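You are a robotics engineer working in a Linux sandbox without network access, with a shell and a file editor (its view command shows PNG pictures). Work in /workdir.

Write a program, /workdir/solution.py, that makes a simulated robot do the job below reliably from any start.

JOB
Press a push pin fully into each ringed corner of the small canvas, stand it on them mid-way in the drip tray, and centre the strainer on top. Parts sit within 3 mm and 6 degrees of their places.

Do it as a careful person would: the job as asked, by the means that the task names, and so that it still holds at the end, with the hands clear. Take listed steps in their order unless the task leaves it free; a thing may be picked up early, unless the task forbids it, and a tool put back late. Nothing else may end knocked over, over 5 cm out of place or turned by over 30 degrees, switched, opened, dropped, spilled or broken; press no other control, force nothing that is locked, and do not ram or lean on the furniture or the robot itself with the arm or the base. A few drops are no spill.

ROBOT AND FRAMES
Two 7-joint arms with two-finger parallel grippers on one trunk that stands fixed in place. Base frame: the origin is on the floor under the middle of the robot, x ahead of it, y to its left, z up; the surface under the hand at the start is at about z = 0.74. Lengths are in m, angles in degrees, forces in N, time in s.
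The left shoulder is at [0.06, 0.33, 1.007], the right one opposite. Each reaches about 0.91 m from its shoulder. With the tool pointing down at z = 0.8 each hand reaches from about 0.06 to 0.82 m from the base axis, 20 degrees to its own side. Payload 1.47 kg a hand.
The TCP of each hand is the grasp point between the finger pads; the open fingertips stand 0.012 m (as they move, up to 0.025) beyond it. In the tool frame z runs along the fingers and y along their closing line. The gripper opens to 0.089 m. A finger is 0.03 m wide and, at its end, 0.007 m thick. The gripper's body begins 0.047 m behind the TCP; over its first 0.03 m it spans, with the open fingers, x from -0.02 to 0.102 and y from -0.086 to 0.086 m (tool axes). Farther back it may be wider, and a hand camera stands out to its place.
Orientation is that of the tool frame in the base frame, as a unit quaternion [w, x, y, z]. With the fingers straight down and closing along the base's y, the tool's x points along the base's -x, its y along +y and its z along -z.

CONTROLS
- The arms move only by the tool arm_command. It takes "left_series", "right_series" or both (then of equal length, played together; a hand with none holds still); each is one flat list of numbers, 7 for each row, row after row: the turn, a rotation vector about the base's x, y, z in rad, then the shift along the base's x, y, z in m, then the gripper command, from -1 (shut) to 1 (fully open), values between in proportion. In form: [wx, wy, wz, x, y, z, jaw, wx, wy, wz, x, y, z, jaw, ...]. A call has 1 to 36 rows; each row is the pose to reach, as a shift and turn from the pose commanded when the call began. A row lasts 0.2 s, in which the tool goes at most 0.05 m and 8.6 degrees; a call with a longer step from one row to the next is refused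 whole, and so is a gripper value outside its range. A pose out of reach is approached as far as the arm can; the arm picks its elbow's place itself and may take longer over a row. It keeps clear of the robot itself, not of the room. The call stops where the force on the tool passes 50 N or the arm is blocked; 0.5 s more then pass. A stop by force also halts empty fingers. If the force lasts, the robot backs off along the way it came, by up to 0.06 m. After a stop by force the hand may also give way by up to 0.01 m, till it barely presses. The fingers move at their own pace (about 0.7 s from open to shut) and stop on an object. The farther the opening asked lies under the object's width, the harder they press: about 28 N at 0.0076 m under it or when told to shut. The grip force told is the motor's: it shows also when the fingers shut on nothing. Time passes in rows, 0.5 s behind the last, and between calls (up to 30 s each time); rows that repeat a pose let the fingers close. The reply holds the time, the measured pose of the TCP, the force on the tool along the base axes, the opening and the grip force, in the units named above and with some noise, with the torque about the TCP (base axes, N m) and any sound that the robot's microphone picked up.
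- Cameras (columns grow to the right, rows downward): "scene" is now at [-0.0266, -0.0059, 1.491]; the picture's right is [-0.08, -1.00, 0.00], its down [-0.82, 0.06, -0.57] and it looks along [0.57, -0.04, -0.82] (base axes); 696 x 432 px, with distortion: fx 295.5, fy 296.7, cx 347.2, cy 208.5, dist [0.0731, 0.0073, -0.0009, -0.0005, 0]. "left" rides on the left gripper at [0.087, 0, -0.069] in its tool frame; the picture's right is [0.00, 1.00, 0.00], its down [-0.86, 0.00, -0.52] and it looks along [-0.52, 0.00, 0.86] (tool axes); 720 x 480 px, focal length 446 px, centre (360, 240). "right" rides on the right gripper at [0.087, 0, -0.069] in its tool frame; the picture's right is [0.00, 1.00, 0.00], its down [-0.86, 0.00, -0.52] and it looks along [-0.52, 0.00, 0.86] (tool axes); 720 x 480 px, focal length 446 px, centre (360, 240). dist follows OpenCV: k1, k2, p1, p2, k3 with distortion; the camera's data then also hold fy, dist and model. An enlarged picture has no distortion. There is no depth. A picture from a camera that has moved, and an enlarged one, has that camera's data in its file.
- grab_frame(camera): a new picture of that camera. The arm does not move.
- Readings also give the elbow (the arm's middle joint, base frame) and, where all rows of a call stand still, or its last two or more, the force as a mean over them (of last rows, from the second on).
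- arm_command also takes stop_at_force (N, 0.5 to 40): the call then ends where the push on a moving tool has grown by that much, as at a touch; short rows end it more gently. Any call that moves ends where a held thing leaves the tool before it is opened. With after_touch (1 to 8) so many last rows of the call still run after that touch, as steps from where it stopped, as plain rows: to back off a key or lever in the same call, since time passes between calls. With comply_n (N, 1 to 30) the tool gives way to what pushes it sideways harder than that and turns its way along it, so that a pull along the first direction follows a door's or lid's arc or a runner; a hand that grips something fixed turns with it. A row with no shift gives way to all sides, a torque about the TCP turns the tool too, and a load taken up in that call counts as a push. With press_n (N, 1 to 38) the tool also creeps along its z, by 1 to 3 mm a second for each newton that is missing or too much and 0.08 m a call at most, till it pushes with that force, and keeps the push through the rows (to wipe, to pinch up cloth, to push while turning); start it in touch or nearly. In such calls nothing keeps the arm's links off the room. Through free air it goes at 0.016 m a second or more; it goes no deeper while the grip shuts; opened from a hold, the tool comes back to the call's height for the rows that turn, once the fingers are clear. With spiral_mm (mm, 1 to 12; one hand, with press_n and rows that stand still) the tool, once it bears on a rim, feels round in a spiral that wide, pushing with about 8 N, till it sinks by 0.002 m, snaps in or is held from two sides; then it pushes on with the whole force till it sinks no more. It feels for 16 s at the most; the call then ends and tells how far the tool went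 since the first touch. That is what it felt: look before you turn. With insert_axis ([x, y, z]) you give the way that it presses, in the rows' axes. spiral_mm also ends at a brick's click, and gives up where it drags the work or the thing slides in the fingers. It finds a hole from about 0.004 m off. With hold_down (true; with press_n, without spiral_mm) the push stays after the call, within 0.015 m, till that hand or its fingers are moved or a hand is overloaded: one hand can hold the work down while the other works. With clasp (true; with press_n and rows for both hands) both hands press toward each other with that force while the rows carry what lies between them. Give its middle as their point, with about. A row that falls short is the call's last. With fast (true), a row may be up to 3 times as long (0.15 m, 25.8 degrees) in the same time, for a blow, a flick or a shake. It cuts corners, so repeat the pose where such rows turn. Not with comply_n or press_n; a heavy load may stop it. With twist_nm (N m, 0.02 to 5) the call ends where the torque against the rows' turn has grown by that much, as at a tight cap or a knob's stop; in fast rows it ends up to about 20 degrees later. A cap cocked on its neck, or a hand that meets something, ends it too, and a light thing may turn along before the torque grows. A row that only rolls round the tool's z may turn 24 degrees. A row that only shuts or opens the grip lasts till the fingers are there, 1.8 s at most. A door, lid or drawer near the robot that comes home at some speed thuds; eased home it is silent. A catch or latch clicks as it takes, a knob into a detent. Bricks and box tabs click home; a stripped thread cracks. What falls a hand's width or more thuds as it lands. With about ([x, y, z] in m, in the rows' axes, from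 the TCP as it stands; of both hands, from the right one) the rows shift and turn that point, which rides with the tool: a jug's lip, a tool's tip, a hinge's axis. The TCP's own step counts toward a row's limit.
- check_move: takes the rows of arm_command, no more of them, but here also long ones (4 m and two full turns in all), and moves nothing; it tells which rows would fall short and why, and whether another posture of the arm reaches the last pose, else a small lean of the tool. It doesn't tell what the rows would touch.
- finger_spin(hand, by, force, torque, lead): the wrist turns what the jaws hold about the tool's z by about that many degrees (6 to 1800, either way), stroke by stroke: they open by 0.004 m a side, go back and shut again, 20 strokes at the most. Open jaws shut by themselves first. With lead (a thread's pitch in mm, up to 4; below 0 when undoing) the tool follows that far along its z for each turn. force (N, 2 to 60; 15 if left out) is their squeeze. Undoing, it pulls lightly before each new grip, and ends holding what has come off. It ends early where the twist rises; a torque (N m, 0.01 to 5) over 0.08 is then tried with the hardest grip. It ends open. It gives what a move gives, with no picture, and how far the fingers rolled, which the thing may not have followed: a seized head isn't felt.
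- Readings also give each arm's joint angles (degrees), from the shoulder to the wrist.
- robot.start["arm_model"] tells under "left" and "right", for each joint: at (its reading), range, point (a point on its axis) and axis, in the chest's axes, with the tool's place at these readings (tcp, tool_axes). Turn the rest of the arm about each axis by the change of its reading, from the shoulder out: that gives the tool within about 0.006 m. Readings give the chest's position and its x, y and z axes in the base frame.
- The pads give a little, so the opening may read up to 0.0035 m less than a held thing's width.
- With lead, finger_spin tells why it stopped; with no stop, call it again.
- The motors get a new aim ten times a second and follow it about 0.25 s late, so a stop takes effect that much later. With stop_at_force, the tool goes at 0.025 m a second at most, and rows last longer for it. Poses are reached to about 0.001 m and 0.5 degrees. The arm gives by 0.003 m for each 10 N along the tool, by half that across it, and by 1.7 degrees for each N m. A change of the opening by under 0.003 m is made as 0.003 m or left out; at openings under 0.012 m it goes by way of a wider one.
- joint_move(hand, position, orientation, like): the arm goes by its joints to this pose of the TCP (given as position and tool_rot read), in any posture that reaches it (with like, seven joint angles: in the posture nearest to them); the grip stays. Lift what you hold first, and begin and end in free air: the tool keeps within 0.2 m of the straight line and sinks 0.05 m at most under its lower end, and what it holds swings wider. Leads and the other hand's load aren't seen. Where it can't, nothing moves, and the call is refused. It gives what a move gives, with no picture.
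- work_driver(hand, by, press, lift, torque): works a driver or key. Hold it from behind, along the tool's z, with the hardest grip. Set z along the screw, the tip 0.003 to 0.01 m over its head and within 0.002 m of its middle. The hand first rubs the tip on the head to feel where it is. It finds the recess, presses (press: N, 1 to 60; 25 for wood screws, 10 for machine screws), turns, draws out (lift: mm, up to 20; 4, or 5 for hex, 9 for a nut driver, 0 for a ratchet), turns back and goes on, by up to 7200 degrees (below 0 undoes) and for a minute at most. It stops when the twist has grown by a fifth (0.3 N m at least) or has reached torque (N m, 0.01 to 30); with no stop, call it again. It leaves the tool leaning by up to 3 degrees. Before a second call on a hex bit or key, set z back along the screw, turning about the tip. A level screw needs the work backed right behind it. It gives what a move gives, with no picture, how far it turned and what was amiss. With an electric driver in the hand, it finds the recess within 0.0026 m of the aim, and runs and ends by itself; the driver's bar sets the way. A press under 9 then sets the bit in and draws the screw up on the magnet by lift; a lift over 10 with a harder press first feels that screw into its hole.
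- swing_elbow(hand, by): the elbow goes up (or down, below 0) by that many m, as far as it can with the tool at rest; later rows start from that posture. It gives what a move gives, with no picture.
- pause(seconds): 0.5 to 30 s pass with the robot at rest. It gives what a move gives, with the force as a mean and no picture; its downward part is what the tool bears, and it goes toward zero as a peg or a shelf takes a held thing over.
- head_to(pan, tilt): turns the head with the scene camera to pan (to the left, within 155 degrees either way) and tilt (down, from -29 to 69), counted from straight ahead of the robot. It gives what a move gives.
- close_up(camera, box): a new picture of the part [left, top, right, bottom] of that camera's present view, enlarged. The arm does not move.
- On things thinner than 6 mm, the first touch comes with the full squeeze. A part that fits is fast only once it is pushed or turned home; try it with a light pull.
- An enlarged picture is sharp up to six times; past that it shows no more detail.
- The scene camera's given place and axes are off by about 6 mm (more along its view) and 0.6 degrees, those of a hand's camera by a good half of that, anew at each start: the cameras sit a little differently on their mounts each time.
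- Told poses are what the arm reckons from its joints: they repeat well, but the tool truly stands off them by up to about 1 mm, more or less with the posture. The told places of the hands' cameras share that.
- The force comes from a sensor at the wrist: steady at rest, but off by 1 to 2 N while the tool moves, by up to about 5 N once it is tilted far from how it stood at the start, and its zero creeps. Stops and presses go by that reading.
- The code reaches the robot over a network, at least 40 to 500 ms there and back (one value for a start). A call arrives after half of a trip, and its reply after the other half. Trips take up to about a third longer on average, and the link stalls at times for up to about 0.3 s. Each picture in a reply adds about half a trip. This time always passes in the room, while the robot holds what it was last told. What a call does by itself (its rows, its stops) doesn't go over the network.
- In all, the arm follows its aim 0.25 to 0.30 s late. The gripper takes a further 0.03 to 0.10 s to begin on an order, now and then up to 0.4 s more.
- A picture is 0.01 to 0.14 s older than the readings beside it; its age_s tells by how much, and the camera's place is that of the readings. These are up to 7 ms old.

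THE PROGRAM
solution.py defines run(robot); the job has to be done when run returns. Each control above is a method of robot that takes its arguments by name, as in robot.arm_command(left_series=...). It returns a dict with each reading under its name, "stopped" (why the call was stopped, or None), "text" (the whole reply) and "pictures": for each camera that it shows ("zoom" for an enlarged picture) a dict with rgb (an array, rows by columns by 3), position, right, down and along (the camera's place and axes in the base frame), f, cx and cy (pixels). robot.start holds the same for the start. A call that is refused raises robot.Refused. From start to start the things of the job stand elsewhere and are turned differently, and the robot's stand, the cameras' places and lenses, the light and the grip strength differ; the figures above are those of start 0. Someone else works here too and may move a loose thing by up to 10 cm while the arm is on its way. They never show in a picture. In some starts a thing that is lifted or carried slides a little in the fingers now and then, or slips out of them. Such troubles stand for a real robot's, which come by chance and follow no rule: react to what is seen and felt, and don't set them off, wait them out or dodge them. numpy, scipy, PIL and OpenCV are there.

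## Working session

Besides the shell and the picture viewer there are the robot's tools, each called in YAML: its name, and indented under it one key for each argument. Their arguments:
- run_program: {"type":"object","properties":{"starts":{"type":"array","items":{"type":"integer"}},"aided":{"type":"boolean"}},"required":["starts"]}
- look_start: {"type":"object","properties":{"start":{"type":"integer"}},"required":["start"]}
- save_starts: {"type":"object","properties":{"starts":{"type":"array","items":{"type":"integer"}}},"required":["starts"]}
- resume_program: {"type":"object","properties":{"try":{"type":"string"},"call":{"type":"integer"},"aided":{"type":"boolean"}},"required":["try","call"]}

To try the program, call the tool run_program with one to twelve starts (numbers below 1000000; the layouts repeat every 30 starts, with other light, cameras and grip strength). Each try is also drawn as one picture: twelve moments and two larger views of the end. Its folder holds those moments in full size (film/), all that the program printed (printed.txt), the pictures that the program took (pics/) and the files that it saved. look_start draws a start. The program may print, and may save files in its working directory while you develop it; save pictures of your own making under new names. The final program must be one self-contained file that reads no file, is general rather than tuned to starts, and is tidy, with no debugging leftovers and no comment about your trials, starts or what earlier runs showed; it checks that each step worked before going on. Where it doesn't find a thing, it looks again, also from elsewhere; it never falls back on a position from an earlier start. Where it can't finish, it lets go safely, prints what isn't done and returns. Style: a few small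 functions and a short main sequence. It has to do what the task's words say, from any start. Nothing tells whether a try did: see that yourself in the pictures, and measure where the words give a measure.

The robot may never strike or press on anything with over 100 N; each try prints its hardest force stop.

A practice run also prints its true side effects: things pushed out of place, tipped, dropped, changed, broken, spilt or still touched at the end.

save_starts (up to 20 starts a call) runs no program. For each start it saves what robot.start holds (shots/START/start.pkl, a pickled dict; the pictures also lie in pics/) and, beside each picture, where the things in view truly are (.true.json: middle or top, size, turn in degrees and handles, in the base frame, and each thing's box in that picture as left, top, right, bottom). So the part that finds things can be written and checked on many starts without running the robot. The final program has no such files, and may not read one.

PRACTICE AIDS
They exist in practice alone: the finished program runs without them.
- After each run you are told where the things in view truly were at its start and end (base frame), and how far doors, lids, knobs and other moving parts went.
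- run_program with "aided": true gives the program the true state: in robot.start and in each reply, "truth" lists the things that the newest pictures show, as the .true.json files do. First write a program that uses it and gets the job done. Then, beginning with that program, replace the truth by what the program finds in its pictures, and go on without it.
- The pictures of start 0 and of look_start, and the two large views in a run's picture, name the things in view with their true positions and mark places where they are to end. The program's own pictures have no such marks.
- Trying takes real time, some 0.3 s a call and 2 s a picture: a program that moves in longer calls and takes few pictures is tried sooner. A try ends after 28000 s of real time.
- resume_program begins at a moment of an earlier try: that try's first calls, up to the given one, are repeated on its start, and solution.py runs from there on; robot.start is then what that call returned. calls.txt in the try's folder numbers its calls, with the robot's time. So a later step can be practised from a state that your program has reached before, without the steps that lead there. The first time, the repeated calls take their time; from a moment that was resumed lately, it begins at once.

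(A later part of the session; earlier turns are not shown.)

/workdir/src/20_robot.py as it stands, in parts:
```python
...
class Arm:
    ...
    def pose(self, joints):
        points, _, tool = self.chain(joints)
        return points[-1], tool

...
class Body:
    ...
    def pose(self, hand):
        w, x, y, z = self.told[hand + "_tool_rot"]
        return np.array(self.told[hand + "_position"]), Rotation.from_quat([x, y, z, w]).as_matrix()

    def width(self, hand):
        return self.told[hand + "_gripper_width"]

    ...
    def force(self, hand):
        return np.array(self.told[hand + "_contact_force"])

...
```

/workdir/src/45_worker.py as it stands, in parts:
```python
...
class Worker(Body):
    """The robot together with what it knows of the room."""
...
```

```bash
cd /workdir && cat src/70_canvas.py src/75_centre.py
```

```text
# ---------------------------------------------------------------- turning the canvas over
# The canvas's own frame lies in the middle of its back, with z along the pins and x from the bar
# that the first hand lifts it by toward the edge that the second hand takes.

BAR, BAR_DEPTH, BAR_OPENING, EDGE_DEPTH, CREEP = CANVAS_HALF - OPENING_HALF, 0.011, 0.042, 0.019, 0.006
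CANVAS_POINTS = np.vstack([grid((-CANVAS_HALF, CANVAS_HALF), (-CANVAS_HALF, CANVAS_HALF), (-CANVAS_THICK, 0), step=0.038),
                           RING_OFFSET * CORNERS + PIN_LENGTH * UP])
HEEL = np.array([-RING_OFFSET - PIN_PARTS[2][2], 0, PIN_LENGTH])


def bar_hold(sign, lean):
    axes = turn(level(0), lean) @ frame(-UP, [0, sign, 0])
    return np.array([BAR / 2 - CANVAS_HALF, -TIP * axes[1, 2], -BAR_DEPTH - (pad_outline() @ axes[2]).min()]), axes


def edge_hold(sign):
    return np.array([CANVAS_HALF + TIP - EDGE_DEPTH, 0, -CANVAS_THICK / 2]), frame([-1, 0, 0], [0, sign, 0])


def holding(canvas, hold):
    """The tool's pose for a hold on a canvas with this pose."""
    return canvas[0] + canvas[1] @ hold[0], canvas[1] @ hold[1]


def lifting_pose(canvas, spin, grip):
    return holding((canvas.place, canvas.turned(spin).axes), bar_hold(*grip))


def canvas_load(hold, put_down):
    return Load(put_down, (CANVAS_POINTS - hold[0]) @ hold[1])


def tipped(front, pitch):
    """The pose of a canvas that stood with its front on this spot and is tipped up on the side of the spot's x."""
    flat = front.axes * [1, -1, -1]
    axes = turn(flat[:, 1], pitch) @ flat
    return front.world(-CANVAS_THICK * UP) + (flat - axes) @ HEEL, axes


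def lowering(front, pitch, sign):
    """The path on which the lower finger lets the raised edge of the canvas down."""
    axes = holding(tipped(front, pitch), edge_hold(sign))[1]
    below = np.sign(edge_hold(sign)[1][2, 1])
    path = []
    for done in np.linspace(0, 1, 20)[1:]:
        lowered = done * (pitch + 0.7)
        depth = EDGE_DEPTH - 0.005 * done
        opening = (CANVAS_THICK + 0.006 + depth * np.sin(np.radians(lowered))) / np.cos(np.radians(lowered))
        origin, tilted = tipped(front, pitch - lowered)
        pad = [0, below * opening / 2, tip_at(opening) - depth]
        path.append((origin + CANVAS_HALF * tilted[:, 0] - axes @ pad, axes, opening))
    return path


def can_lower(worker, hand, front, pitch, sign):
    path = lowering(front, pitch, sign)
    place, axes, opening = path[-1]
    points = place + hand_points(opening) @ axes.T
    tips, body = np.split(points[:, 2] - worker.room.floor(points), [len(finger_points(opening))])
    return (worker.room.gap(points).min() > 0.004 and tips.min() > -0.0015 and body.min() > 0.002
            and all(worker.reaches(hand, *back_off((place, axes), back)) for back in (0, 0.075))
            and worker.is_free(hand, path[0][0] + 0.05 * UP, axes))


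def lowering_ways(worker, spot, creep, hands=HANDS[::-1], signs=(1, -1)):
    """Yields (hand, front, pitch, sign) for the ways to stand the canvas on this spot, the flattest first.

    On its way down the canvas creeps away from the hand, so it starts that much nearer.
    """
    for pitch in range(37, 58, 2):
        for hand in hands:
            for front in map(spot.turned, range(0, 360, 90)):
                ways = [(hand, replace(front, place=front.world([creep, 0, 0])), pitch, sign) for sign in signs]
                yield from (way for way in ways if can_lower(worker, *way))


def ways_into_tray(worker, *choices):
    tray = worker.room.tray
    return lowering_ways(worker, Spot(at_height(tray.place, FRONT), tray.yaw), CREEP, *choices)


def standing_holds(worker):
    """The (hand, sign) of the holds on an edge with which the canvas can be stood in the tray, the best first."""
    return list(dict.fromkeys((hand, sign) for hand, _, _, sign in ways_into_tray(worker)))


def canvas_meeting(worker, holds, giver):
    """The canvas's pose for passing from hand to hand, well inside the table and off the strainer; or None."""
    room = worker.room
    over = room.tray.place - 0.15 * level(heading(room.tray.place))
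    off = at_height(over - room.strainer.place, 0)
    for place, meeting in meetings(giver, over + unit(off) * max(0, 0.19 - np.linalg.norm(off)), (0.88, 0.92, 0.97)):
        canvas = place, meeting @ frame([-1, 0, -1], [1, 0, -1])
        if room.gap(place + CANVAS_POINTS @ canvas[1].T).min() > 0.02 and all(
                worker.is_free(hand, *back_off(holding(canvas, hold), back))
                for hand, hold in holds.items() for back in (0, APPROACH)):
            return canvas
    return None


def lifting_ways(worker, hand, canvas):
    """The (spin, grip) with which this hand can take a bar: untried ones first, then upright ones that turn least."""
    ways = []
    for spin, sign in product(range(0, 360, 90), (1, -1)):
        for lean in (0, 22, -22):
            place, axes = lifting_pose(canvas, spin, (sign, lean))
            fingers = place + finger_points(BAR_OPENING) @ axes.T
            outer = fingers[outside_box(canvas.local(fingers), CANVAS_HALF) > 0]
            if worker.room.gap(outer).min() > 0.002 and worker.can_work(hand, place, axes, 2 * APPROACH):
                turning = abs(wrap(canvas.yaw + spin + 90 * SIDE[hand])) - 90 * sign * SIDE[hand]
                ways.append((worker.room.tries(place), abs(lean), turning, spin, (sign, lean)))
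    return [way[3:] for way in sorted(ways)]


def plan_turning(worker):
    """The giver, the bar it lifts by (as a turn of the canvas's frame), both grips and the meeting; or None."""
    canvas = worker.room.canvas
    with worker.room.without("canvas"):
        for taker, sign in standing_holds(worker):
            giver = other(taker)
            for spin, grip in lifting_ways(worker, giver, canvas):
                meeting = canvas_meeting(worker, {giver: bar_hold(*grip), taker: edge_hold(sign)}, giver)
                if meeting:
                    return giver, spin, grip, sign, meeting
    return None


def lift_canvas(worker, hand, spin, grip):
    """Takes the canvas up by one of its bars."""
    room = worker.room
    pose = lifting_pose(room.canvas, spin, grip)
    room.tried.append(pose[0])
    worker.grip(hand, BAR_OPENING)
    worker.travel(hand, *back_off(pose, 2 * APPROACH))
    seen = ANY_BACK.find([worker.look(hand)], room.canvas.place, 0.015)
    if not seen:
        raise Trouble("the canvas is no longer where it was")
    note("canvas", room.canvas, seen, things(worker, "white canvas"))
    pose = lifting_pose(same_way_round(seen, room.canvas), spin, grip)
    worker.go(hand, *back_off(pose, 0.04))
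    if worker.feel(hand, pose[0]):
        worker.shift(hand, 0.003 * UP)
    worker.grip(hand, 0.0)
    check_grip(worker, hand, BAR, "canvas")
    room.canvas, worker.load[hand] = None, canvas_load(bar_hold(*grip), partial(put_back, worker, hand, pose, BAR_OPENING))
    worker.shift(hand, 0.01 * UP, speed=0.03)
    worker.shift(hand, 0.06 * UP)


def fetch_canvas(worker):
    """Lays the canvas back where it was first."""
    room = worker.room
    canvas, home = room.canvas, same_way_round(room.home, room.canvas)
    with room.without("canvas"):
        fitting = {hand: lifting_ways(worker, hand, home) for hand in by_nearness(canvas.place)}
        ways = [(hand, way) for hand in fitting for way in lifting_ways(worker, hand, canvas) if way in fitting[hand]]
        if not ways or room.gap(home.world(CANVAS_POINTS)).min() < 0:
            raise Trouble("the canvas can't be taken from where it lies")
    hand, way = ways[0]
    note("fetch", hand, way)
    lift_canvas(worker, hand, *way)
    put_back(worker, hand, lifting_pose(home, *way), BAR_OPENING)
    room.canvas = worker.locate(ANY_BACK, home.place, hand)
    worker.park(hand)


def hand_over_canvas(worker, giver, hold, sign, meeting):
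    """Passes the canvas to the other hand, which takes the opposite edge between its pads."""
    taker = other(giver)
    worker.travel(giver, *holding(meeting, hold))
    worker.grip(taker, 0.05)
    pose = holding(meeting, edge_hold(sign))
    worker.travel(taker, *back_off(pose))
    check_grip(worker, giver, BAR, "canvas")
    peek(worker, taker)
    worker.go(taker, *back_off(pose, 0.03))
    if worker.feel(taker, pose[0], 3.0) > 0.003:
        raise Trouble("the other hand missed the canvas's edge")
    take_edge(worker, taker, sign)
    worker.let_go(giver, 0.045)
    worker.go(giver, *back_off(worker.pose(giver)))


def take_edge(worker, hand, sign):
    worker.grip(hand, 0.0)
    check_grip(worker, hand, CANVAS_THICK, "canvas")
    worker.load[hand] = canvas_load(edge_hold(sign), partial(stand_canvas, worker, hand, sign))


def turn_canvas_over(worker):
    """Leaves the canvas, front up, in one hand; returns that hand and the sign of its hold."""
    plan = plan_turning(worker)
    if not plan:
        fetch_canvas(worker)
        plan = plan_turning(worker)
    if not plan:
        raise Trouble("the hands find no way to turn the canvas over")
    giver, spin, grip, sign, meeting = plan
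    note("plan", giver, spin, grip, meeting[0], meeting[1][:, 0].round(2))
    lift_canvas(worker, giver, spin, grip)
    hand_over_canvas(worker, giver, bar_hold(*grip), sign, meeting)
    return other(giver), sign


def pluck_canvas(worker):
    """The same for a canvas that stands on an edge: it is taken by the upper one."""
    room = worker.room
    hand = by_nearness(room.edge.place)[0]
    top = worker.locate(CANVAS_TOP, room.edge.place, hand, 0.26)
    view, pins = worker.look(hand), grid((-RING_OFFSET, RING_OFFSET), (0.014, 0.024), (-0.01, -0.01), step=0.124)
    top = max(top, top.turned(180), key=lambda spot: np.nansum(greenness(view.sample(view.rgb, spot.world(pins)[None]))))
    note("top", top, top.normal, things(worker, "white canvas"))
    axes = frame(np.cross(UP, top.axes[:, 0]), top.normal)
    canvas = top.place + axes @ [-CANVAS_HALF, 0, CANVAS_THICK / 2], axes
    worker.park_both()
    for hand, sign in standing_holds(worker):
        pose = holding(canvas, edge_hold(sign))
        if worker.can_work(hand, *pose, 2 * APPROACH):
            worker.grip(hand, 0.05)
            worker.travel(hand, *back_off(pose, 2 * APPROACH))
            worker.go(hand, *back_off(pose, 0.03))
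            worker.feel(hand, pose[0], 3.0)
            take_edge(worker, hand, sign)
            worker.shift(hand, 0.05 * UP, speed=0.06)
            return hand, sign
    raise Trouble("the canvas's edge is out of reach")


def scoop_canvas(worker):
    """The same for a canvas that stands on its pins: it is tipped up by an edge and taken."""
    room = worker.room
    front = room.front = worker.locate(ANY_FRONT, room.front.place, by_nearness(room.front.place)[0], 0.26)
    note("front", front, things(worker, "white canvas"))
    worker.park_both()
    with room.without("front"):
        usable = standing_holds(worker)
        ways = [way for way in lowering_ways(worker, front, 0) if (way[0], way[-1]) in usable]
    if not ways:
        raise Trouble("the fingers can't get under the canvas")
    hand, front, pitch, sign = min(ways, key=lambda way: room.tries(way[1].world([CANVAS_HALF, 0, 0])))
    room.tried.append(front.world([CANVAS_HALF, 0, 0]))
    path = lowering(front, pitch, sign)[::-1]
    note("scoop", hand, front, pitch, sign)
    worker.grip(hand, path[0][2])
    worker.travel(hand, *back_off(path[0], 0.075))
    worker.go(hand, *back_off(path[0], 0.04))
    if worker.feel(hand, path[0][0], 3.0) > 0.003 or worker.play({hand: path}):
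        raise Trouble("the fingers missed the canvas's edge")
    worker.go(hand, *holding(tipped(front, pitch), edge_hold(sign)), speed=0.03)
    take_edge(worker, hand, sign)
    room.front = None
    worker.shift(hand, 0.05 * UP, speed=0.06)
    return hand, sign


def stand_canvas(worker, hand, sign):
    """Sets the far pins down in the tray and lets the near edge down after them."""
    room = worker.room
    worker.take_over(hand)
    way = next(ways_into_tray(worker, [hand], [sign]), None)
    if not way:
        raise Trouble("the hand finds no way to stand the canvas in the tray")
    note("lower", *way)
    place, axes = holding(tipped(*way[1:3]), edge_hold(sign))
    worker.travel(hand, place + 0.05 * UP, axes)
    check_grip(worker, hand, CANVAS_THICK, "canvas")
    peek(worker, hand)
    worker.go(hand, place + 0.025 * UP, axes, speed=0.06)
    worker.feel(hand, place - 0.004 * UP, 2.5, speed=0.012)
    note("touch", 1e3 * (worker.pose(hand)[0] - place), worker.force(hand), things(worker, "white canvas"))
    worker.play({hand: lowering(*way[1:])})
    worker.load[hand] = Load()
    worker.go(hand, *back_off(worker.pose(hand), 0.075), speed=0.05)
    room.front = Spot(at_height(room.tray.place, FRONT), room.tray.yaw)
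    worker.park(hand)


# ---------------------------------------------------------------- centring the canvas

GYRATION = 2 * RING_OFFSET ** 2


def is_in_tray(room):
    return outside_box(room.tray.local(ring_places(room.front)), TRAY_HALF).max() < -TRAY_WALL - 0.004


def measure_standing(worker):
    """Finds the standing canvas and the tray in one picture; returns that."""
    room = worker.room
    hand = by_nearness(room.front.place)[0]
    worker.take_over(hand)
    for first in (0, 30, -30):
        view = worker.view_from_above(hand, room.front.place, 0.3, first=first)
        front, tray = CANVAS_FRONT.find([view], room.front.place, 0.03), TRAY.find([view], room.tray.place, 0.02)
        if front and tray:
            room.front, room.tray = same_way_round(front, tray), tray
            note("standing", front, tray, things(worker, "white canvas"), things(worker, "tray"))
            if is_in_tray(room):
                return view
    raise Trouble("the canvas doesn't stand in the tray")


def pushing_pose(worker, point, way):
    """A hand, and its pose, in which the shut fingers touch this point of the canvas's top edge from outside; or None."""
    outline = (finger_points(0.0)[:, None] - np.outer(np.linspace(0, 0.008, 9), UP)).reshape(-1, 3)
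    for lean in (0, 15, 30):
        for hand in by_nearness(point):
            for off in sorted(wrap(heading(way) - bearing(hand, point) + np.arange(4) * 90), key=abs):
                axes = pointing(bearing(hand, point) + off, lean)
                tips = outline @ axes.T
                tips = tips[tips[:, 2] < tips[:, 2].min() + 0.0105]
                foremost = tips[tips @ way > (tips @ way).max() - 0.001].mean(0)
                contact = at_height(foremost + way * ((tips - foremost) @ way).max(), tips[:, 2].max())
                if worker.can_work(hand, point - contact - 0.03 * way, axes) and worker.reaches(hand, point - contact, axes):
                    return hand, point - contact, axes
    return None


def dragging_pose(worker, point):
    """A hand, and its pose, in which the shut fingertips stand on this point."""
    for lean in (0, 15, 30, 42):
        for hand in by_nearness(point):
            axes = pointing(bearing(hand, point), lean)
            tips = finger_points(0.0) @ axes.T
            place = point - tips[tips[:, 2] < tips[:, 2].min() + 0.0003].mean(0)
            if worker.can_work(hand, place, axes):
                return hand, place, axes
    raise Trouble("the canvas is out of reach")


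def nudge(worker, way, distance, twist, further):
    """Moves the canvas this far, off its middle so that it also turns by about `twist`.

    It is pushed by its side or, where that is out of reach, drawn along by the bar on the other side.
    """
    front, across = worker.room.front, np.cross(UP, way)
    aside = np.clip(-np.radians(twist) * GYRATION / distance, -0.055, 0.055)
    skew = np.radians(wrap(front.yaw - heading(way), 90))
    middle = front.place + aside * (across - np.tan(skew) * way)
    pushing = pushing_pose(worker, middle - CANVAS_HALF / np.cos(skew) * way, way)
    hand, place, axes = pushing or dragging_pose(worker, middle + (CANVAS_HALF - 0.02) / np.cos(skew) * way)
    start = place - 0.01 * way if pushing else place + 0.004 * UP
    stroke = (distance * (1 + aside ** 2 / GYRATION) + further) * way
    worker.take_over(hand)
    worker.travel(hand, *back_off((start, axes)))
    worker.grip(hand, 0.0)
    worker.go(hand, start + 0.015 * UP, axes)
    if not pushing:
        worker.feel(hand, place - 0.004 * UP, 2.0, speed=0.008)
        note("drag", worker.force(hand), 1e3 * (worker.pose(hand)[0] - place))
        pressed = worker.pose(hand)[0] - 0.0015 * UP
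        worker.play({hand: [(pressed + done * stroke, axes, 0.0) for done in np.linspace(0, 1, 8)]})
        note("drag", worker.force(hand), 1e3 * (worker.pose(hand)[0] - place))
        worker.shift(hand, 0.008 * UP, speed=0.03)
    elif worker.feel(hand, start) == 0:
        worker.feel(hand, place + stroke, 6.0, speed=0.012)
        worker.shift(hand, -0.006 * way, speed=0.03)
    worker.go(hand, *back_off(worker.pose(hand)))


def centre_canvas(worker, tolerance):
    """Nudges the standing canvas till it is square in the middle of the tray; returns the view that shows it."""
    room, further = worker.room, np.zeros(4)
    view = measure_standing(worker)
    for _ in range(14):
        before, ways = room.front, level(room.tray.yaw + np.arange(4) * 90)
        distances, twist = ways @ (room.tray.place - before.place), room.tray.yaw - before.yaw
        if np.linalg.norm(distances[:2]) < tolerance and abs(twist) < 3:
            return view
        k, twist = distances.argmax(), twist * (abs(twist) > 1.5)
        distance = max(distances[k], min(abs(np.radians(twist)) * GYRATION / 0.11, 0.008))
        note("nudge", k, 1e3 * distances[:2], twist, 1e3 * further)
        nudge(worker, ways[k], distance, twist, further[k])
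        view = measure_standing(worker)
        further[k] += np.clip(distance - (room.front.place - before.place) @ ways[k], -0.002, 0.002)
    raise Trouble("the canvas doesn't come to the middle of the tray")


def stand_canvas_in_tray(worker):
    """Brings the canvas onto its pins in the middle of the tray, however it lies."""
    room = worker.room
    survey(worker)
    worker.park_both()
    if room.canvas:
        stand_canvas(worker, *turn_canvas_over(worker))
    elif room.edge:
        stand_canvas(worker, *pluck_canvas(worker))
    elif not is_in_tray(room) or abs(wrap(room.front.yaw - room.tray.yaw, 90)) > 20:
        stand_canvas(worker, *scoop_canvas(worker))
    centre_canvas(worker, 0.0013)
```

```bash
cd /workdir && cat src/80_strainer.py src/90_main.py dev/note.py dev/f8.py dev/mk.sh dev/lib.py
```

```text
# ---------------------------------------------------------------- the strainer

KNOB_OPENING, CARRY = KNOB + 0.006, 0.018


def knob_pose(worker, hand, rim, lean):
    """A pose in which the hand, leaning so much, holds the knob of a strainer with its rim on this spot; or None."""
    for off in (0, 25, -25, 50, -50, 80, -80):
        axes = pointing(bearing(hand, rim.place) + off - rim.yaw, lean)
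        place = at_height(-axes @ [-0.007 * lean / 30, 0, TIP - 0.005], 0.0025 - (pad_outline() @ axes[2]).min())
        if worker.can_work(hand, rim.world(place), rim.axes @ axes):
            return rim.world(place), rim.axes @ axes
    return None


def plan_carrying(worker, goal):
    """A hand and a lean with which the strainer can be both taken and put down, and the pose for the latter."""
    rim = worker.room.strainer
    for lean in (0, 10, 20, 30, 38):
        for hand in by_nearness(rim.place):
            with worker.room.without("strainer"):
                pose = knob_pose(worker, hand, goal, lean)
            if pose and knob_pose(worker, hand, rim, lean):
                return hand, lean, pose
    raise Trouble("the strainer is out of reach")


def lift_strainer(worker, hand, lean):
    """Takes the strainer up by its knob."""
    room = worker.room
    worker.take_over(hand)
    worker.grip(hand, 0.034)
    worker.travel(hand, *back_off(knob_pose(worker, hand, room.strainer, lean), 0.07))
    seen, share = snap(worker.look(hand, room.strainer.place, 2), lightness, room.strainer, STRAINER_ON_TOP.edges)
    note("strainer", room.strainer, seen, share, things(worker, "strainer"))
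    pose = share > 0.35 and knob_pose(worker, hand, seen, lean)
    if not pose:
        raise Trouble("the strainer is no longer where it was")
    worker.go(hand, *back_off(pose, 0.022))
    worker.settle(hand, *back_off(pose, 0.022))
    if worker.feel(hand, pose[0], 3.0) > 0.002:
        raise Trouble("the fingers met something on their way to the strainer")
    worker.settle(hand, *pose)
    worker.grip(hand, 0.0)
    check_grip(worker, hand, KNOB, "strainer")
    body = np.vstack([circle_edges(STRAINER_RADIUS)[0][::6] - depth * UP for depth in (0, STRAINER_RIM)])
    room.strainer = None
    worker.load[hand] = Load(partial(put_back, worker, hand, pose, KNOB_OPENING), (seen.world(body) - pose[0]) @ pose[1])
    worker.shift(hand, 0.008 * UP, speed=0.03)
    worker.go(hand, at_height(pose[0], pose[0][2] - seen.place[2] + FRONT + STRAINER_RIM + CARRY))


def set_strainer_down(worker, hand, place, axes):
    """Lowers the strainer till it stands, and eases the squeeze before opening so that it doesn't jump."""
    worker.travel(hand, place + CARRY * UP, axes)
    check_grip(worker, hand, KNOB, "strainer")
    peek(worker, hand)
    worker.go(hand, place + 0.01 * UP, axes, speed=0.05)
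    worker.settle(hand, place + 0.01 * UP, axes)
    worker.feel(hand, place - 0.002 * UP, 2.5, speed=0.01)
    note("strainer touch", 1e3 * (worker.pose(hand)[0] - place), worker.force(hand))
    worker.grip(hand, KNOB + 0.0005)
    worker.let_go(hand, KNOB_OPENING)
    worker.go(hand, *back_off((place, axes), 0.07), speed=0.08)


def put_strainer_on_top(worker):
    """Puts the strainer on the canvas, and again until it is seen to stand in the middle."""
    room, drift = worker.room, np.zeros(3)
    for placed in range(5):
        on_top = STRAINER_ON_TOP.find([centre_canvas(worker, 0.002)], room.front.place, CANVAS_HALF)
        goal = at_height((room.front.place + room.tray.place) / 2, FRONT + STRAINER_RIM)
        note("strainer on top", on_top, things(worker, "strainer"))
        if on_top and all(np.linalg.norm((on_top.place - spot.place)[:2]) < 0.0018 for spot in (room.front, room.tray)):
            return
        if placed and not on_top:
            raise Trouble("the strainer doesn't stand on the canvas")
        if placed and np.linalg.norm(on_top.place - goal) < 0.004:
            drift = np.clip(drift + 0.6 * (on_top.place - goal), -0.002, 0.002)
        room.strainer = on_top or room.strainer
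        worker.park_both()
        hand, lean, pose = plan_carrying(worker, Spot(goal - drift))
        lift_strainer(worker, hand, lean)
        set_strainer_down(worker, hand, *pose)
        room.strainer = Spot(goal)
    raise Trouble("the strainer doesn't come to the middle of the canvas")


# ---------------------------------------------------------------- the job

def get_ready(worker):
    """Finds the things and matches the cameras with the hands."""
    survey(worker)
    for hand in HANDS:
        calibrate(worker, hand)


def stack_up(worker):
    stand_canvas_in_tray(worker)
    checkpoint(worker, 'centred')
    put_strainer_on_top(worker)


def persist(worker, step, tries):
    """Does a step, beginning again with free hands after each mishap; tells whether it got done."""
    for _ in range(tries):
        try:
            step(worker)
            return True
        except (Trouble, worker.robot.Refused) as trouble:
            print(f"Mishap: {trouble}.")
        with suppress(Trouble, worker.robot.Refused):
            free_hands(worker)
    return False


def run(robot):
    worker = Worker(robot)
    if not (persist(worker, get_ready, 3) and checkpoint(worker, 'ready') and persist(worker, press_in_pins, 14)):
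        print(f"Not done: {4 - len(worker.room.filled)} of the pins, the canvas and the strainer.")
    elif not (checkpoint(worker, 'pins') and persist(worker, stack_up, 10)):
        print("Not done: the canvas with the strainer on top doesn't stand in the middle of the tray.")
    persist(worker, Worker.park_both, 2)
    note("END")


import pickle as _pk
np.set_printoptions(precision=4, suppress=True, linewidth=200, legacy='1.25')
import time as _time
_T0 = _time.time(); _T = [0]; MAXT = 10
_TR = []; _N = [0]; _LOG = open('log.txt', 'w'); _W = []
def things(b, name, near=None, r=.04):
    tr = b.told.get('truth')
    if tr is None: return []
    return [(t['centre'], t['tilt'], t['yaw']) for t in (tr['things'] if isinstance(tr, dict) else tr) if name in t['name'] and (near is None or np.linalg.norm(t['centre'] - near) < r)]
def note(*a, seen=None, pins=(), worker=None, quiet=False):
    out = []
    for x in a:
        if isinstance(x, Pin): out.append(f"Pin({(x.root*1e3).round(1)},{x.axis.round(2)})")
        elif isinstance(x, Spot): out.append(f"Spot({(x.place[:2]*1e3).round(1)},{x.yaw:.1f}" + (f",z{x.place[2]*1e3:.1f},t{angle(x.normal, UP):.1f})" if x.normal[2] < 1 else ")"))
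        else: out.append(str(x))
    if pins and worker and things(worker, 'pin', pins[0].middle):
        t = min(things(worker, 'pin', pins[0].middle), key=lambda t: np.linalg.norm(t[0] - pins[0].middle))
        out.append(f"err {(1e3*(pins[0].at(-.0055)-t[0])).round(1)} dtilt {angle(pins[0].axis,-UP)-t[1]:.1f}")
    if seen:
        _N[0] += 1; ims = []
        for s in seen:
            v = s.view; im = np.ascontiguousarray(np.clip(v.rgb*1.3, 0, 255).astype(np.uint8))
            for q in s.outline: cv2.circle(im, tuple(int(x) for x in q), 2, (255, 0, 0), -1)
            for p in pins:
                for r in p.rims(): cv2.polylines(im, [cv2.convexHull(v.pixel(r).astype(np.int32))], True, (255, 255, 0), 1)
            ims.append(im)
        cv2.imwrite(f'note{_N[0]:02d}.jpg', np.hstack(ims)[..., ::-1]); out.append(f'#{_N[0]}')
    print(f"[{_W[0].ncalls} {_W[0].told['time_s']:.0f}s r{_time.time()-_T0:.0f}]", *out, file=_LOG, flush=True)
_call = Body.call
def _counted(self, control, **k):
    if not _W: _W.append(self); self.ncalls = 0
    try: r = _call(self, control, **k)
    except self.robot.Refused as e:
        note('REFUSED', control, str(e)[:150], k.get('hand'), self.joints(k.get('hand','left')).round(), np.round(k.get('like',0))); self.ncalls += 1; raise
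    self.ncalls += 1
    for l in r['text'].split('\n'):
        if l.startswith('heard') and 'snap' not in l: note(l)
    if r.get('stopped') and 'as much as was asked' not in r['stopped']: note('STOP', r['stopped'][:150])
    return r
Body.call = _counted
_ti = Trouble.__init__
def _tinit(self, *a):
    _ti(self, *a)
    if _W: note('TROUBLE', *a)
    _T[0] += 1
    if _T[0] > MAXT: raise SystemExit('too many troubles')
Trouble.__init__ = _tinit

def checkpoint(w, name):
    note('checkpoint', name)
    r = {k: ((v.place, v.yaw, v.normal) if isinstance(v, Spot) else v) for k, v in vars(w.room).items()}
    _pk.dump((r, w.correction, w.opening, None), open(name + '.pkl', 'wb')); return True
def restore(robot, path):
    w = Worker(robot)
    r, w.correction, w.opening, _ = _pk.load(open(path, 'rb'))
    w.room = Room(**{k: (Spot(*v) if isinstance(v, tuple) else v) for k, v in r.items()})
    s = _pk.load(open('/workdir/shots/0/start.pkl', 'rb'))
    print([k for k in robot.start['pictures']])
    _W.append(w); w.ncalls = 0
    return w
def peek(w, *hands):
    for h in hands: w.look(h)
    note('peek', hands, {h: (round(1e3*w.width(h),1), w.force(h).tolist()) for h in HANDS}, things(w, 'white canvas'))
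MAXT = 12
_travel = Worker.travel
_F = []
def _dropping(self, hand, p, axes):
    load = self.load[hand]
    if _F and len(load.points) == len(CANVAS_POINTS) and self.width(hand) < 0.021:
        f = _F.pop(0)
        begin, end = self.joints(hand), self.arms[hand].solve(p, axes)
        route = [begin]; self.by_joints = lambda h, j: route.append(j); self.is_at = lambda *a: True
        try: _travel(self, hand, p, axes)
        finally: del self.by_joints, self.is_at
        k, r = divmod(f * (len(route) - 1), 1); k = int(k)
        for j in route[1:k + 1]: self.by_joints(hand, j)
        if r > 0: self.by_joints(hand, route[k] + r * (route[k + 1] - route[k]))
        self.grip(hand, 0.05); self.load[hand] = Load()
        self.call('pause', seconds=1.0)
        note('DROP', f, self.pose(hand)[0])
        raise Trouble('dev drop')
    return _travel(self, hand, p, axes)
Worker.travel = _dropping
_run = run
def run(robot):
    rng = np.random.default_rng(int(abs(robot.start['left_position'][0] * 1e6)) + int(_time.time()))
    _F.extend([float(rng.choice([0, .1, .2, .3, .4])), float(rng.choice([.5, .6, .7, .8, .9]))])
    _run(robot)
cd /workdir; cat src/*.py dev/note.py $1 > solution.py; python3 -m pyflakes solution.py 2>/dev/null || python3 -c "import ast;ast.parse(open('solution.py').read())"
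import glob,pickle,json
for _f in sorted(glob.glob('/workdir/src/*.py')): exec(compile(open(_f).read(),_f,'exec'))
np.set_printoptions(precision=4,suppress=True,linewidth=170)
def start(s): return pickle.load(open(f'/workdir/shots/{s}/start.pkl','rb'))
def loadpic(f):
    p=json.load(open(f[:-4]+'.json')); p={k:np.array(v) if isinstance(v,list) else v for k,v in p.items()}
    p['rgb']=cv2.imread(f)[...,::-1].copy(); return p
def data(run):
    meta,T=pickle.load(open(f'/workdir/runs/{run}/data.pkl','rb'))
    for k,(h,p,at) in meta.items(): p['rgb']=cv2.imdecode(p['rgb'],1)
    return meta,T
def mont(ims,cols,sc=.5,out='/workdir/dev/m.png',names=None):
    o=[]
    for k,i in enumerate(ims):
        i=np.nan_to_num(i)
        if i.ndim==2: i=np.dstack([i]*3)
        i=cv2.resize(np.clip(i,0,255).astype(np.uint8),None,fx=sc,fy=sc,interpolation=cv2.INTER_AREA)
        if names: cv2.putText(i,str(names[k]),(3,14),0,.45,(255,0,0),1)
        o.append(i)
    H=max(i.shape[0] for i in o);W=max(i.shape[1] for i in o)
    o=[np.pad(i,((0,H-i.shape[0]),(0,W-i.shape[1]),(0,0))) for i in o]
    while len(o)%cols:o.append(o[0]*0)
    cv2.imwrite(out,np.vstack([np.hstack(o[i:i+cols]) for i in range(0,len(o),cols)])[...,::-1])
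```

```bash
cd /workdir && head -30 runs/040_start9/log.txt | cut -c1-260; sed -n 100,125p runs/040_start9/calls.txt | cut -c1-200; ls runs/040_start9/pics | head -80 | tr '\n' ' '; ls runs/040_start9
```

```text
[12 17s r33] survey Spot([503.5 -23.4],3.2) None None Spot([701.3 100.1],0.3) Spot([738.6 -58.4],0.0) Spot([480.3 147. ],-0.1) Spot([606.  264.3],-3.1) 4
[31 60s r71] checkpoint ready
[40 73s r93] survey Spot([502.  -22.4],3.2) None None Spot([705.5 102.2],0.3) Spot([737.8 -56.5],0.0) Spot([486.6 146.2],0.5) Spot([608.  268.6],-3.0) 4
[40 73s r94] loose [[0.696, 0.147, 0.75], [0.626, -0.049, 0.75], [0.663, 0.046, 0.75], [0.625, 0.13, 0.75]]
[44 85s r106] grasp left collar 15.8 Pin([685.2 148.2 751.5],[-1.    0.    0.03]) 0
[64 115s r129] held left Pin([-9.  -0.6 17.9],[ 1.    0.03 -0.01]) 0.61 err [ 0.1  1.6 -1.5] dtilt 0.4
[77 133s r143] held right Pin([ 0.1 -0.3 32.1],[0.   0.02 1.  ]) 0.64 err [-0.4 -0.1 -0.8] dtilt 0.0
[95 154s r157] press True 12.2/0.0 9.9/0.0 9.0/-0.1 8.1/0.2 7.5/2.3 6.7/4.4 6.6/4.3 5.7/7.5 5.5/8.1 4.6/10.3 4.5/10.4 4.1/12.7 3.9/13.5 3.7/13.9 3.6/14.7 3.0/17.1 2.7/18.3 -1.2/15.9
[105 166s r164] top -0.399108306722672 [ 0.0855 -0.0007 -0.4   ]
[111 173s r170] grasp right collar 15.8 Pin([622.8 -38.7 747.5],[-0.3   0.95  0.03]) 0
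[116 181s r173] heard: thud
[116 181s r173] TROUBLE a pin is no longer where it was
[138 217s r210] survey Spot([503.5 -20. ],3.1) None None Spot([704.9 102.6],0.3) Spot([737.9 -56.3],0.0) Spot([484.9 145.7],180.4) Spot([608.  268.6],-3.0) 7
[138 217s r210] loose [[0.662, 0.047, 0.75], [0.625, 0.13, 0.75]]
[143 234s r218] grasp left collar 15.8 Pin([669.9  41.  751.5],[ 0.79 -0.61  0.03]) 0
[153 250s r227] REFUSED joint_move it found no way there; nothing moved left [ 25.  49.   1.  67.  -0.  62. -12.] [ 5. 46.  0. 77. 52. 64. 68.]
[160 270s r247] held left Pin([-8.5 -0.5 18.4],[ 1.   -0.03 -0.01]) 0.61 err [-0.1  1.1 -1.3] dtilt 0.4
[173 290s r265] held right Pin([-0.2 -0.5 32. ],[-0.01  0.01  1.  ]) 0.65 err [0.3 0.4 0.4] dtilt -0.4
[189 309s r279] press True 12.2/0.0 10.1/0.0 9.0/0.1 7.9/2.0 7.7/3.0 7.2/4.6 6.7/5.8 6.4/7.7 6.1/9.4 5.2/11.4 4.9/12.4 4.5/13.7 4.3/15.6 3.8/17.6 0.4/14.3
[198 319s r285] top 0.02127800097857964 [0.412  0.1491 0.    ]
[204 326s r290] refresh Spot([704.9 102.7],0.2) Spot([503.5 -20. ],3.1) Spot([484.9 145.7],180.4) [([0.705, 0.102, 0.747], 0, 0.0)] [([0.503, -0.019, 0.748], 0, 2.0)] [([0.485, 0.147, 0.75], 0, 0.0)]
[206 329s r293] grasp left body 9.9 Pin([621.2 139.1 751.5],[-0.42  0.91  0.03]) 0
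[229 356s r310] grasp left collar 15.8 Pin([657.2 157.8 751.5],[-0.25  0.97  0.03]) 0
[249 380s r328] held left Pin([-8.5 -0.8 18.6],[ 1.   -0.07  0.01]) 0.6 err [ 0.   1.3 -1.6] dtilt -0.3
[262 400s r343] held right Pin([ 0.5  0.1 32.6],[0.   0.02 1.  ]) 0.65 err [0.2 1.1 0.2] dtilt -0.4
[279 419s r358] press True 12.0/0.0 10.3/-0.2 9.2/0.2 8.4/3.0 8.0/3.8 7.3/5.3 6.8/6.6 6.6/8.5 5.7/10.8 5.5/11.1 4.7/14.3 4.5/15.2 4.3/17.5 1.2/14.3
[287 428s r364] top 0.28780924089118803 [0.7796 0.4748 0.2   ]
[289 430s r365] TROUBLE only 3 of the four pins are in
[310 464s r414] survey Spot([504.1 -17.7],2.7) None None Spot([705.2 102.7],0.3) Spot([737.9 -56.4],0.0) Spot([484.9 145.8],180.3) Spot([608.1 268.8],-3.0) 7
[310 464s r415] loose []
100 158.7 s arm_command
101 160.0 s arm_command
102 160.9 s arm_command
103 161.9 s arm_command
104 163.4 s arm_command
105 165.6 s arm_command
106 166.4 s arm_command
107 167.4 s arm_command
108 170.6 s joint_move
109 170.7 s close_up
110 173.0 s joint_move
111 173.3 s close_up
112 175.2 s arm_command
113 177.7 s joint_move
114 178.7 s arm_command
115 178.8 s close_up
116 180.6 s arm_command
117 181.6 s arm_command
118 182.6 s arm_command
119 184.4 s arm_command
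120 186.9 s joint_move
121 188.5 s arm_command
122 188.6 s grab_frame
123 191.1 s joint_move
124 191.2 s grab_frame
125 193.8 s joint_move
000_left.json 000_left.png 000_right.json 000_right.png 000_scene.json 000_scene.png 006_right.json 006_right.png 008_right.json 008_right.png 012_left.json 012_left.png 014_left.json 014_left.png 017_left.json 017_left.png 019_left.json 019_left.png 022_left.json 022_left.png 026_left.json 026_left.png 030_right.json 030_right.png 032_right.json 032_right.png 035_right.json 035_right.png 039_right.json 039_right.png 041_right.json 041_right.png 044_right.json 044_right.png 047_left.json 047_left.png 050_left.json 050_left.png 053_zoom.json 053_zoom.png 055_zoom.json 055_zoom.png 062_zoom.json 062_zoom.png 079_zoom.json 079_zoom.png 080_zoom.json 080_zoom.png 094_zoom.json 094_zoom.png 095_zoom.json 095_zoom.png 132_zoom.json 132_zoom.png 134_zoom.json 134_zoom.png 138_zoom.json 138_zoom.png 146_right.json 146_right.png 149_right.json 149_right.png 153_left.json 153_left.png 155_left.json 155_left.png 159_right.json 159_right.png 161_right.json 161_right.png 164_left.json 164_left.png 168_zoom.json 168_zoom.png 170_zoom.json 170_zoom.png 176_zoom.json 176_zoom.png 188_zoom.json 188_zoom.png calls.txt
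film
film.png
log.txt
pics
printed.txt
ready.pkl
solution.py
```

```bash
cd /workdir && cat dev/mont.py; python3 dev/mont.py dev/m.png 3 0.7 runs/040_start9/pics/{000_scene,044_right,132_zoom,134_zoom,138_zoom,146_right}.png; cat runs/040_start9/printed.txt | head; cat runs/040_start9/pics/138_zoom.json
```

```text
import sys,cv2,numpy as np
# mont.py out cols scale files...
out,cols,sc=sys.argv[1],int(sys.argv[2]),float(sys.argv[3])
ims=[]
for f in sys.argv[4:]:
    i=cv2.imread(f); c=np.zeros((480,720,3),np.uint8); k=min(1,720/i.shape[1],480/i.shape[0]); i=cv2.resize(i,None,fx=k,fy=k,interpolation=cv2.INTER_AREA); c[:i.shape[0],:i.shape[1]]=i
    c=cv2.resize(c,None,fx=sc,fy=sc,interpolation=cv2.INTER_AREA)
    cv2.putText(c,f.split('/')[-1][:-4],(3,14),0,.45,(0,0,255),1); ims.append(c)
while len(ims)%cols: ims.append(ims[0]*0)
cv2.imwrite(out,np.vstack([np.hstack(ims[i:i+cols]) for i in range(0,len(ims),cols)]))
Mishap: a pin is no longer where it was.
Mishap: only 3 of the four pins are in.
Mishap: only 3 of the four pins are in.
Mishap: only 3 of the four pins are in.
Mishap: only 3 of the four pins are in.
Mishap: only 3 of the four pins are in.
Mishap: only 3 of the four pins are in.
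Mishap: only 3 of the four pins are in.
Mishap: only 3 of the four pins are in.
Mishap: only 3 of the four pins are in.
{"position": [0.5948, 0.0474, 0.8725], "right": [0.9533, 0.302, 0.0062], "down": [0.2608, -0.8337, 0.4868], "along": [0.1522, -0.4624, -0.8735], "f": 1784.3, "cx": 344.0, "cy": -56.0, "age_s": 0.028}
```

View /workdir/dev/m.png

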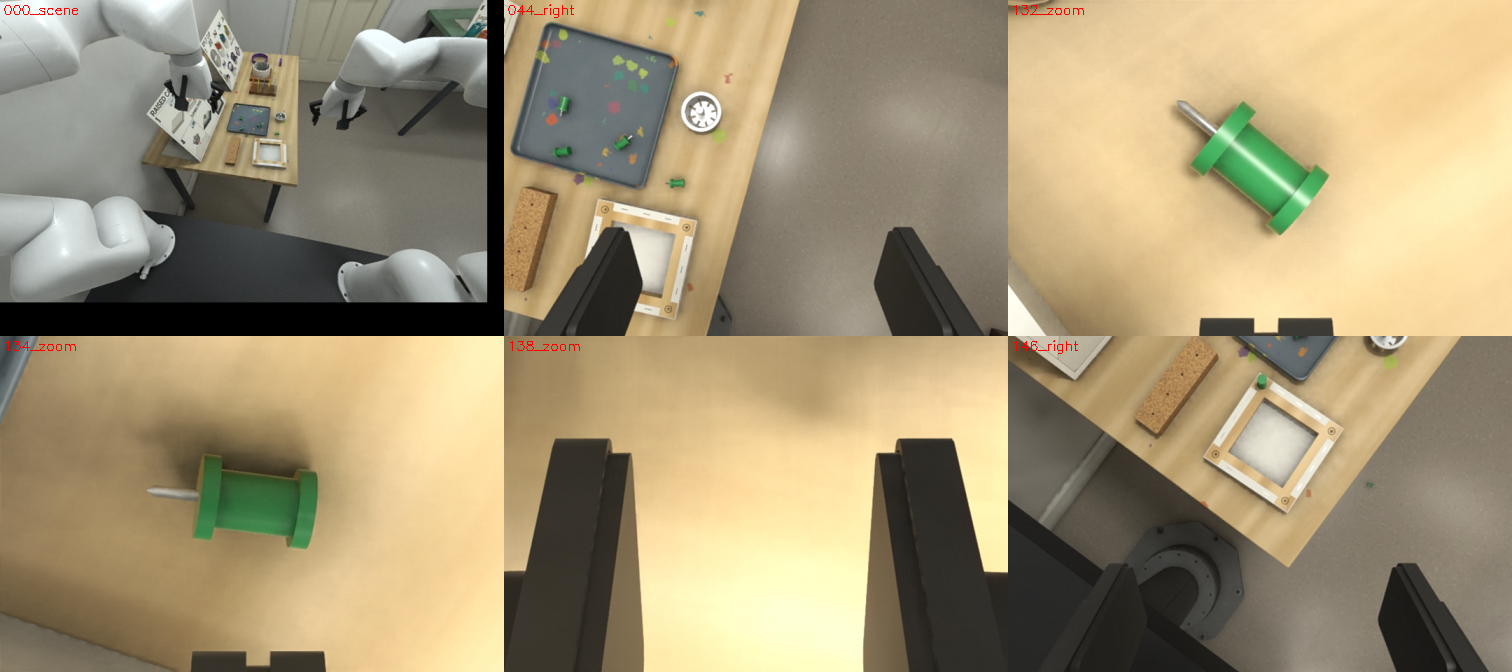

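```bash
cd /workdir && cat > dev/f15.py <<'E'
def run(robot):
    w = Worker(robot)
    print(w.told['time_s'], w.pose('right')[0], w.width('right'))
    for k in range(12):
        r = robot.grab_frame(camera='scene')
        tr = r['truth']; tr = tr['things'] if isinstance(tr, dict) else tr
        print(r['time_s'], [(t['name'], t['centre'], t['tilt'], t['yaw']) for t in tr if 'pin' in t['name'] and t['centre'][1] < 0.03 and t['centre'][0] > 0.58], [l for l in r['text'].split('\n') if 'heard' in l])
E
sh dev/mk.sh dev/f15.py
```

```text
(no output)
```

resume_program:
  try: "040_start9"
  call: 113
  aided: true

```text
start 9: the program crashed; ended at 178 s after 1 calls; force stops 0; side effects: none; picture: runs/041_start9/film.png
truly, at the start (base frame, m): small white canvas middle [0.502, -0.023, 0.748], turned 3.0 degrees; pouring strainer middle [0.738, -0.057, 0.757], turned 166.0 degrees; large push pin middle [0.624, 0.134, 0.751], turned 25.0 degrees; large push pin middle [0.691, 0.147, 0.751], turned 90.0 degrees; large push pin middle [0.624, -0.044, 0.747], turned 16.0 degrees; large push pin middle [0.666, 0.044, 0.751], turned -127.0 degrees; cork block middle [0.485, 0.147, 0.75], turned 0.0 degrees; canvas leaflet middle [0.617, 0.364, 0.873], turned -3.0 degrees; drip tray middle [0.705, 0.102, 0.747], turned 0.0 degrees
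truly, at the end (base frame, m): small white canvas middle [0.503, -0.02, 0.748], turned 3.0 degrees; pouring strainer middle [0.738, -0.057, 0.757], turned 166.0 degrees; large push pin middle [0.624, 0.133, 0.751], turned 25.0 degrees; large push pin middle [0.562, 0.045, 0.763], turned -42.0 degrees; large push pin middle [0.624, -0.044, 0.747], turned 16.0 degrees; large push pin middle [0.666, 0.044, 0.751], turned -127.0 degrees; drip tray middle [0.705, 0.102, 0.747], turned 0.0 degrees; cork block middle [0.485, 0.147, 0.75], turned 0.0 degrees; medium divider middle [0.955, -0.007, 0.775], turned 0.0 degrees; short divider middle [0.955, 0.025, 0.775], turned 0.0 degrees; medium divider middle [0.955, 0.057, 0.775], turned 0.0 degrees; slotted block middle [0.955, 0.057, 0.751], turned 0.0 degrees; short divider middle [0.955, 0.089, 0.775], turned 0.0 degrees; long divider middle [0.955, 0.121, 0.775], turned 0.0 degrees; canvas leaflet middle [0.617, 0.364, 0.873], turned -3.0 degrees
177.7 [ 0.6214 -0.0331  0.8261] 0.0229
Traceback (most recent call last):
  File "solution.py", line 2159, in run
    print(r['time_s'], [(t['name'], t['centre'], t['tilt'], t['yaw']) for t in tr if 'pin' in t['name'] and t['centre'][1] < 0.03 and t['centre'][0] > 0.58], [l for l in r['text'].split('\n') if 'heard' in l])
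          ~^^^^^^^^^^
KeyError: 'time_s'
```

```bash
cd /workdir && cat > dev/f15.py <<'E'
def run(robot):
    w = Worker(robot)
    print(w.told['time_s'], w.pose('right')[0], w.width('right'), w.force('right'))
    for k in range(10):
        r = robot.grab_frame(camera='scene')
        tr = r['truth']; tr = tr['things'] if isinstance(tr, dict) else tr
        print([(t['centre'], t['tilt'], t['yaw']) for t in tr if 'pin' in t['name'] and t['centre'][1] < 0.03 and t['centre'][0] > 0.45], r['text'][:60].replace('\n', '|'))
E
sh dev/mk.sh dev/f15.py
```

```text
(no output)
```

resume_program:
  try: "040_start9"
  call: 114
  aided: true

```text
start 9: the program ran to its end; ended at 180 s after 10 calls; force stops 0; side effects: push pin on the floor; picture: runs/042_start9/film.png
truly, at the start (base frame, m): small white canvas middle [0.502, -0.023, 0.748], turned 3.0 degrees; pouring strainer middle [0.738, -0.057, 0.757], turned 166.0 degrees; large push pin middle [0.624, 0.134, 0.751], turned 25.0 degrees; large push pin middle [0.691, 0.147, 0.751], turned 90.0 degrees; large push pin middle [0.624, -0.044, 0.747], turned 16.0 degrees; large push pin middle [0.666, 0.044, 0.751], turned -127.0 degrees; cork block middle [0.485, 0.147, 0.75], turned 0.0 degrees; canvas leaflet middle [0.617, 0.364, 0.873], turned -3.0 degrees; drip tray middle [0.705, 0.102, 0.747], turned 0.0 degrees
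truly, at the end (base frame, m): small white canvas middle [0.503, -0.02, 0.748], turned 3.0 degrees; pouring strainer middle [0.738, -0.057, 0.757], turned 166.0 degrees; large push pin middle [0.624, 0.133, 0.751], turned 25.0 degrees; large push pin middle [0.562, 0.045, 0.763], turned -42.0 degrees; large push pin middle [0.666, 0.044, 0.751], turned -127.0 degrees; drip tray middle [0.705, 0.102, 0.747], turned 0.0 degrees; cork block middle [0.485, 0.147, 0.75], turned 0.0 degrees; medium divider middle [0.955, -0.007, 0.775], turned 0.0 degrees; short divider middle [0.955, 0.025, 0.775], turned 0.0 degrees; medium divider middle [0.955, 0.057, 0.775], turned 0.0 degrees; slotted block middle [0.955, 0.057, 0.751], turned 0.0 degrees; short divider middle [0.955, 0.089, 0.775], turned 0.0 degrees; long divider middle [0.955, 0.121, 0.775], turned 0.0 degrees; canvas leaflet middle [0.617, 0.364, 0.873], turned -3.0 degrees
178.7 [ 0.6203 -0.0338  0.7995] 0.0229 [ 0.3 -0.2  0.5]
[([0.657, -0.144, 0.747], 92, -128.0)] taken
[([0.66, -0.168, 0.718], 147, 112.0)] taken
[([0.655, -0.184, 0.511], 51, 58.0)] taken
[([0.659, -0.211, 0.047], 85, -167.0)] taken
[([0.694, -0.276, 0.012], 101, -140.0)] taken
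[([0.723, -0.326, 0.018], 143, -116.0)] taken
[([0.731, -0.346, 0.017], 140, -109.0)] taken
[([0.734, -0.36, 0.011], 106, -132.0)] taken
[([0.733, -0.36, 0.007], 91, -160.0)] taken
[([0.732, -0.36, 0.007], 92, -158.0)] taken
```

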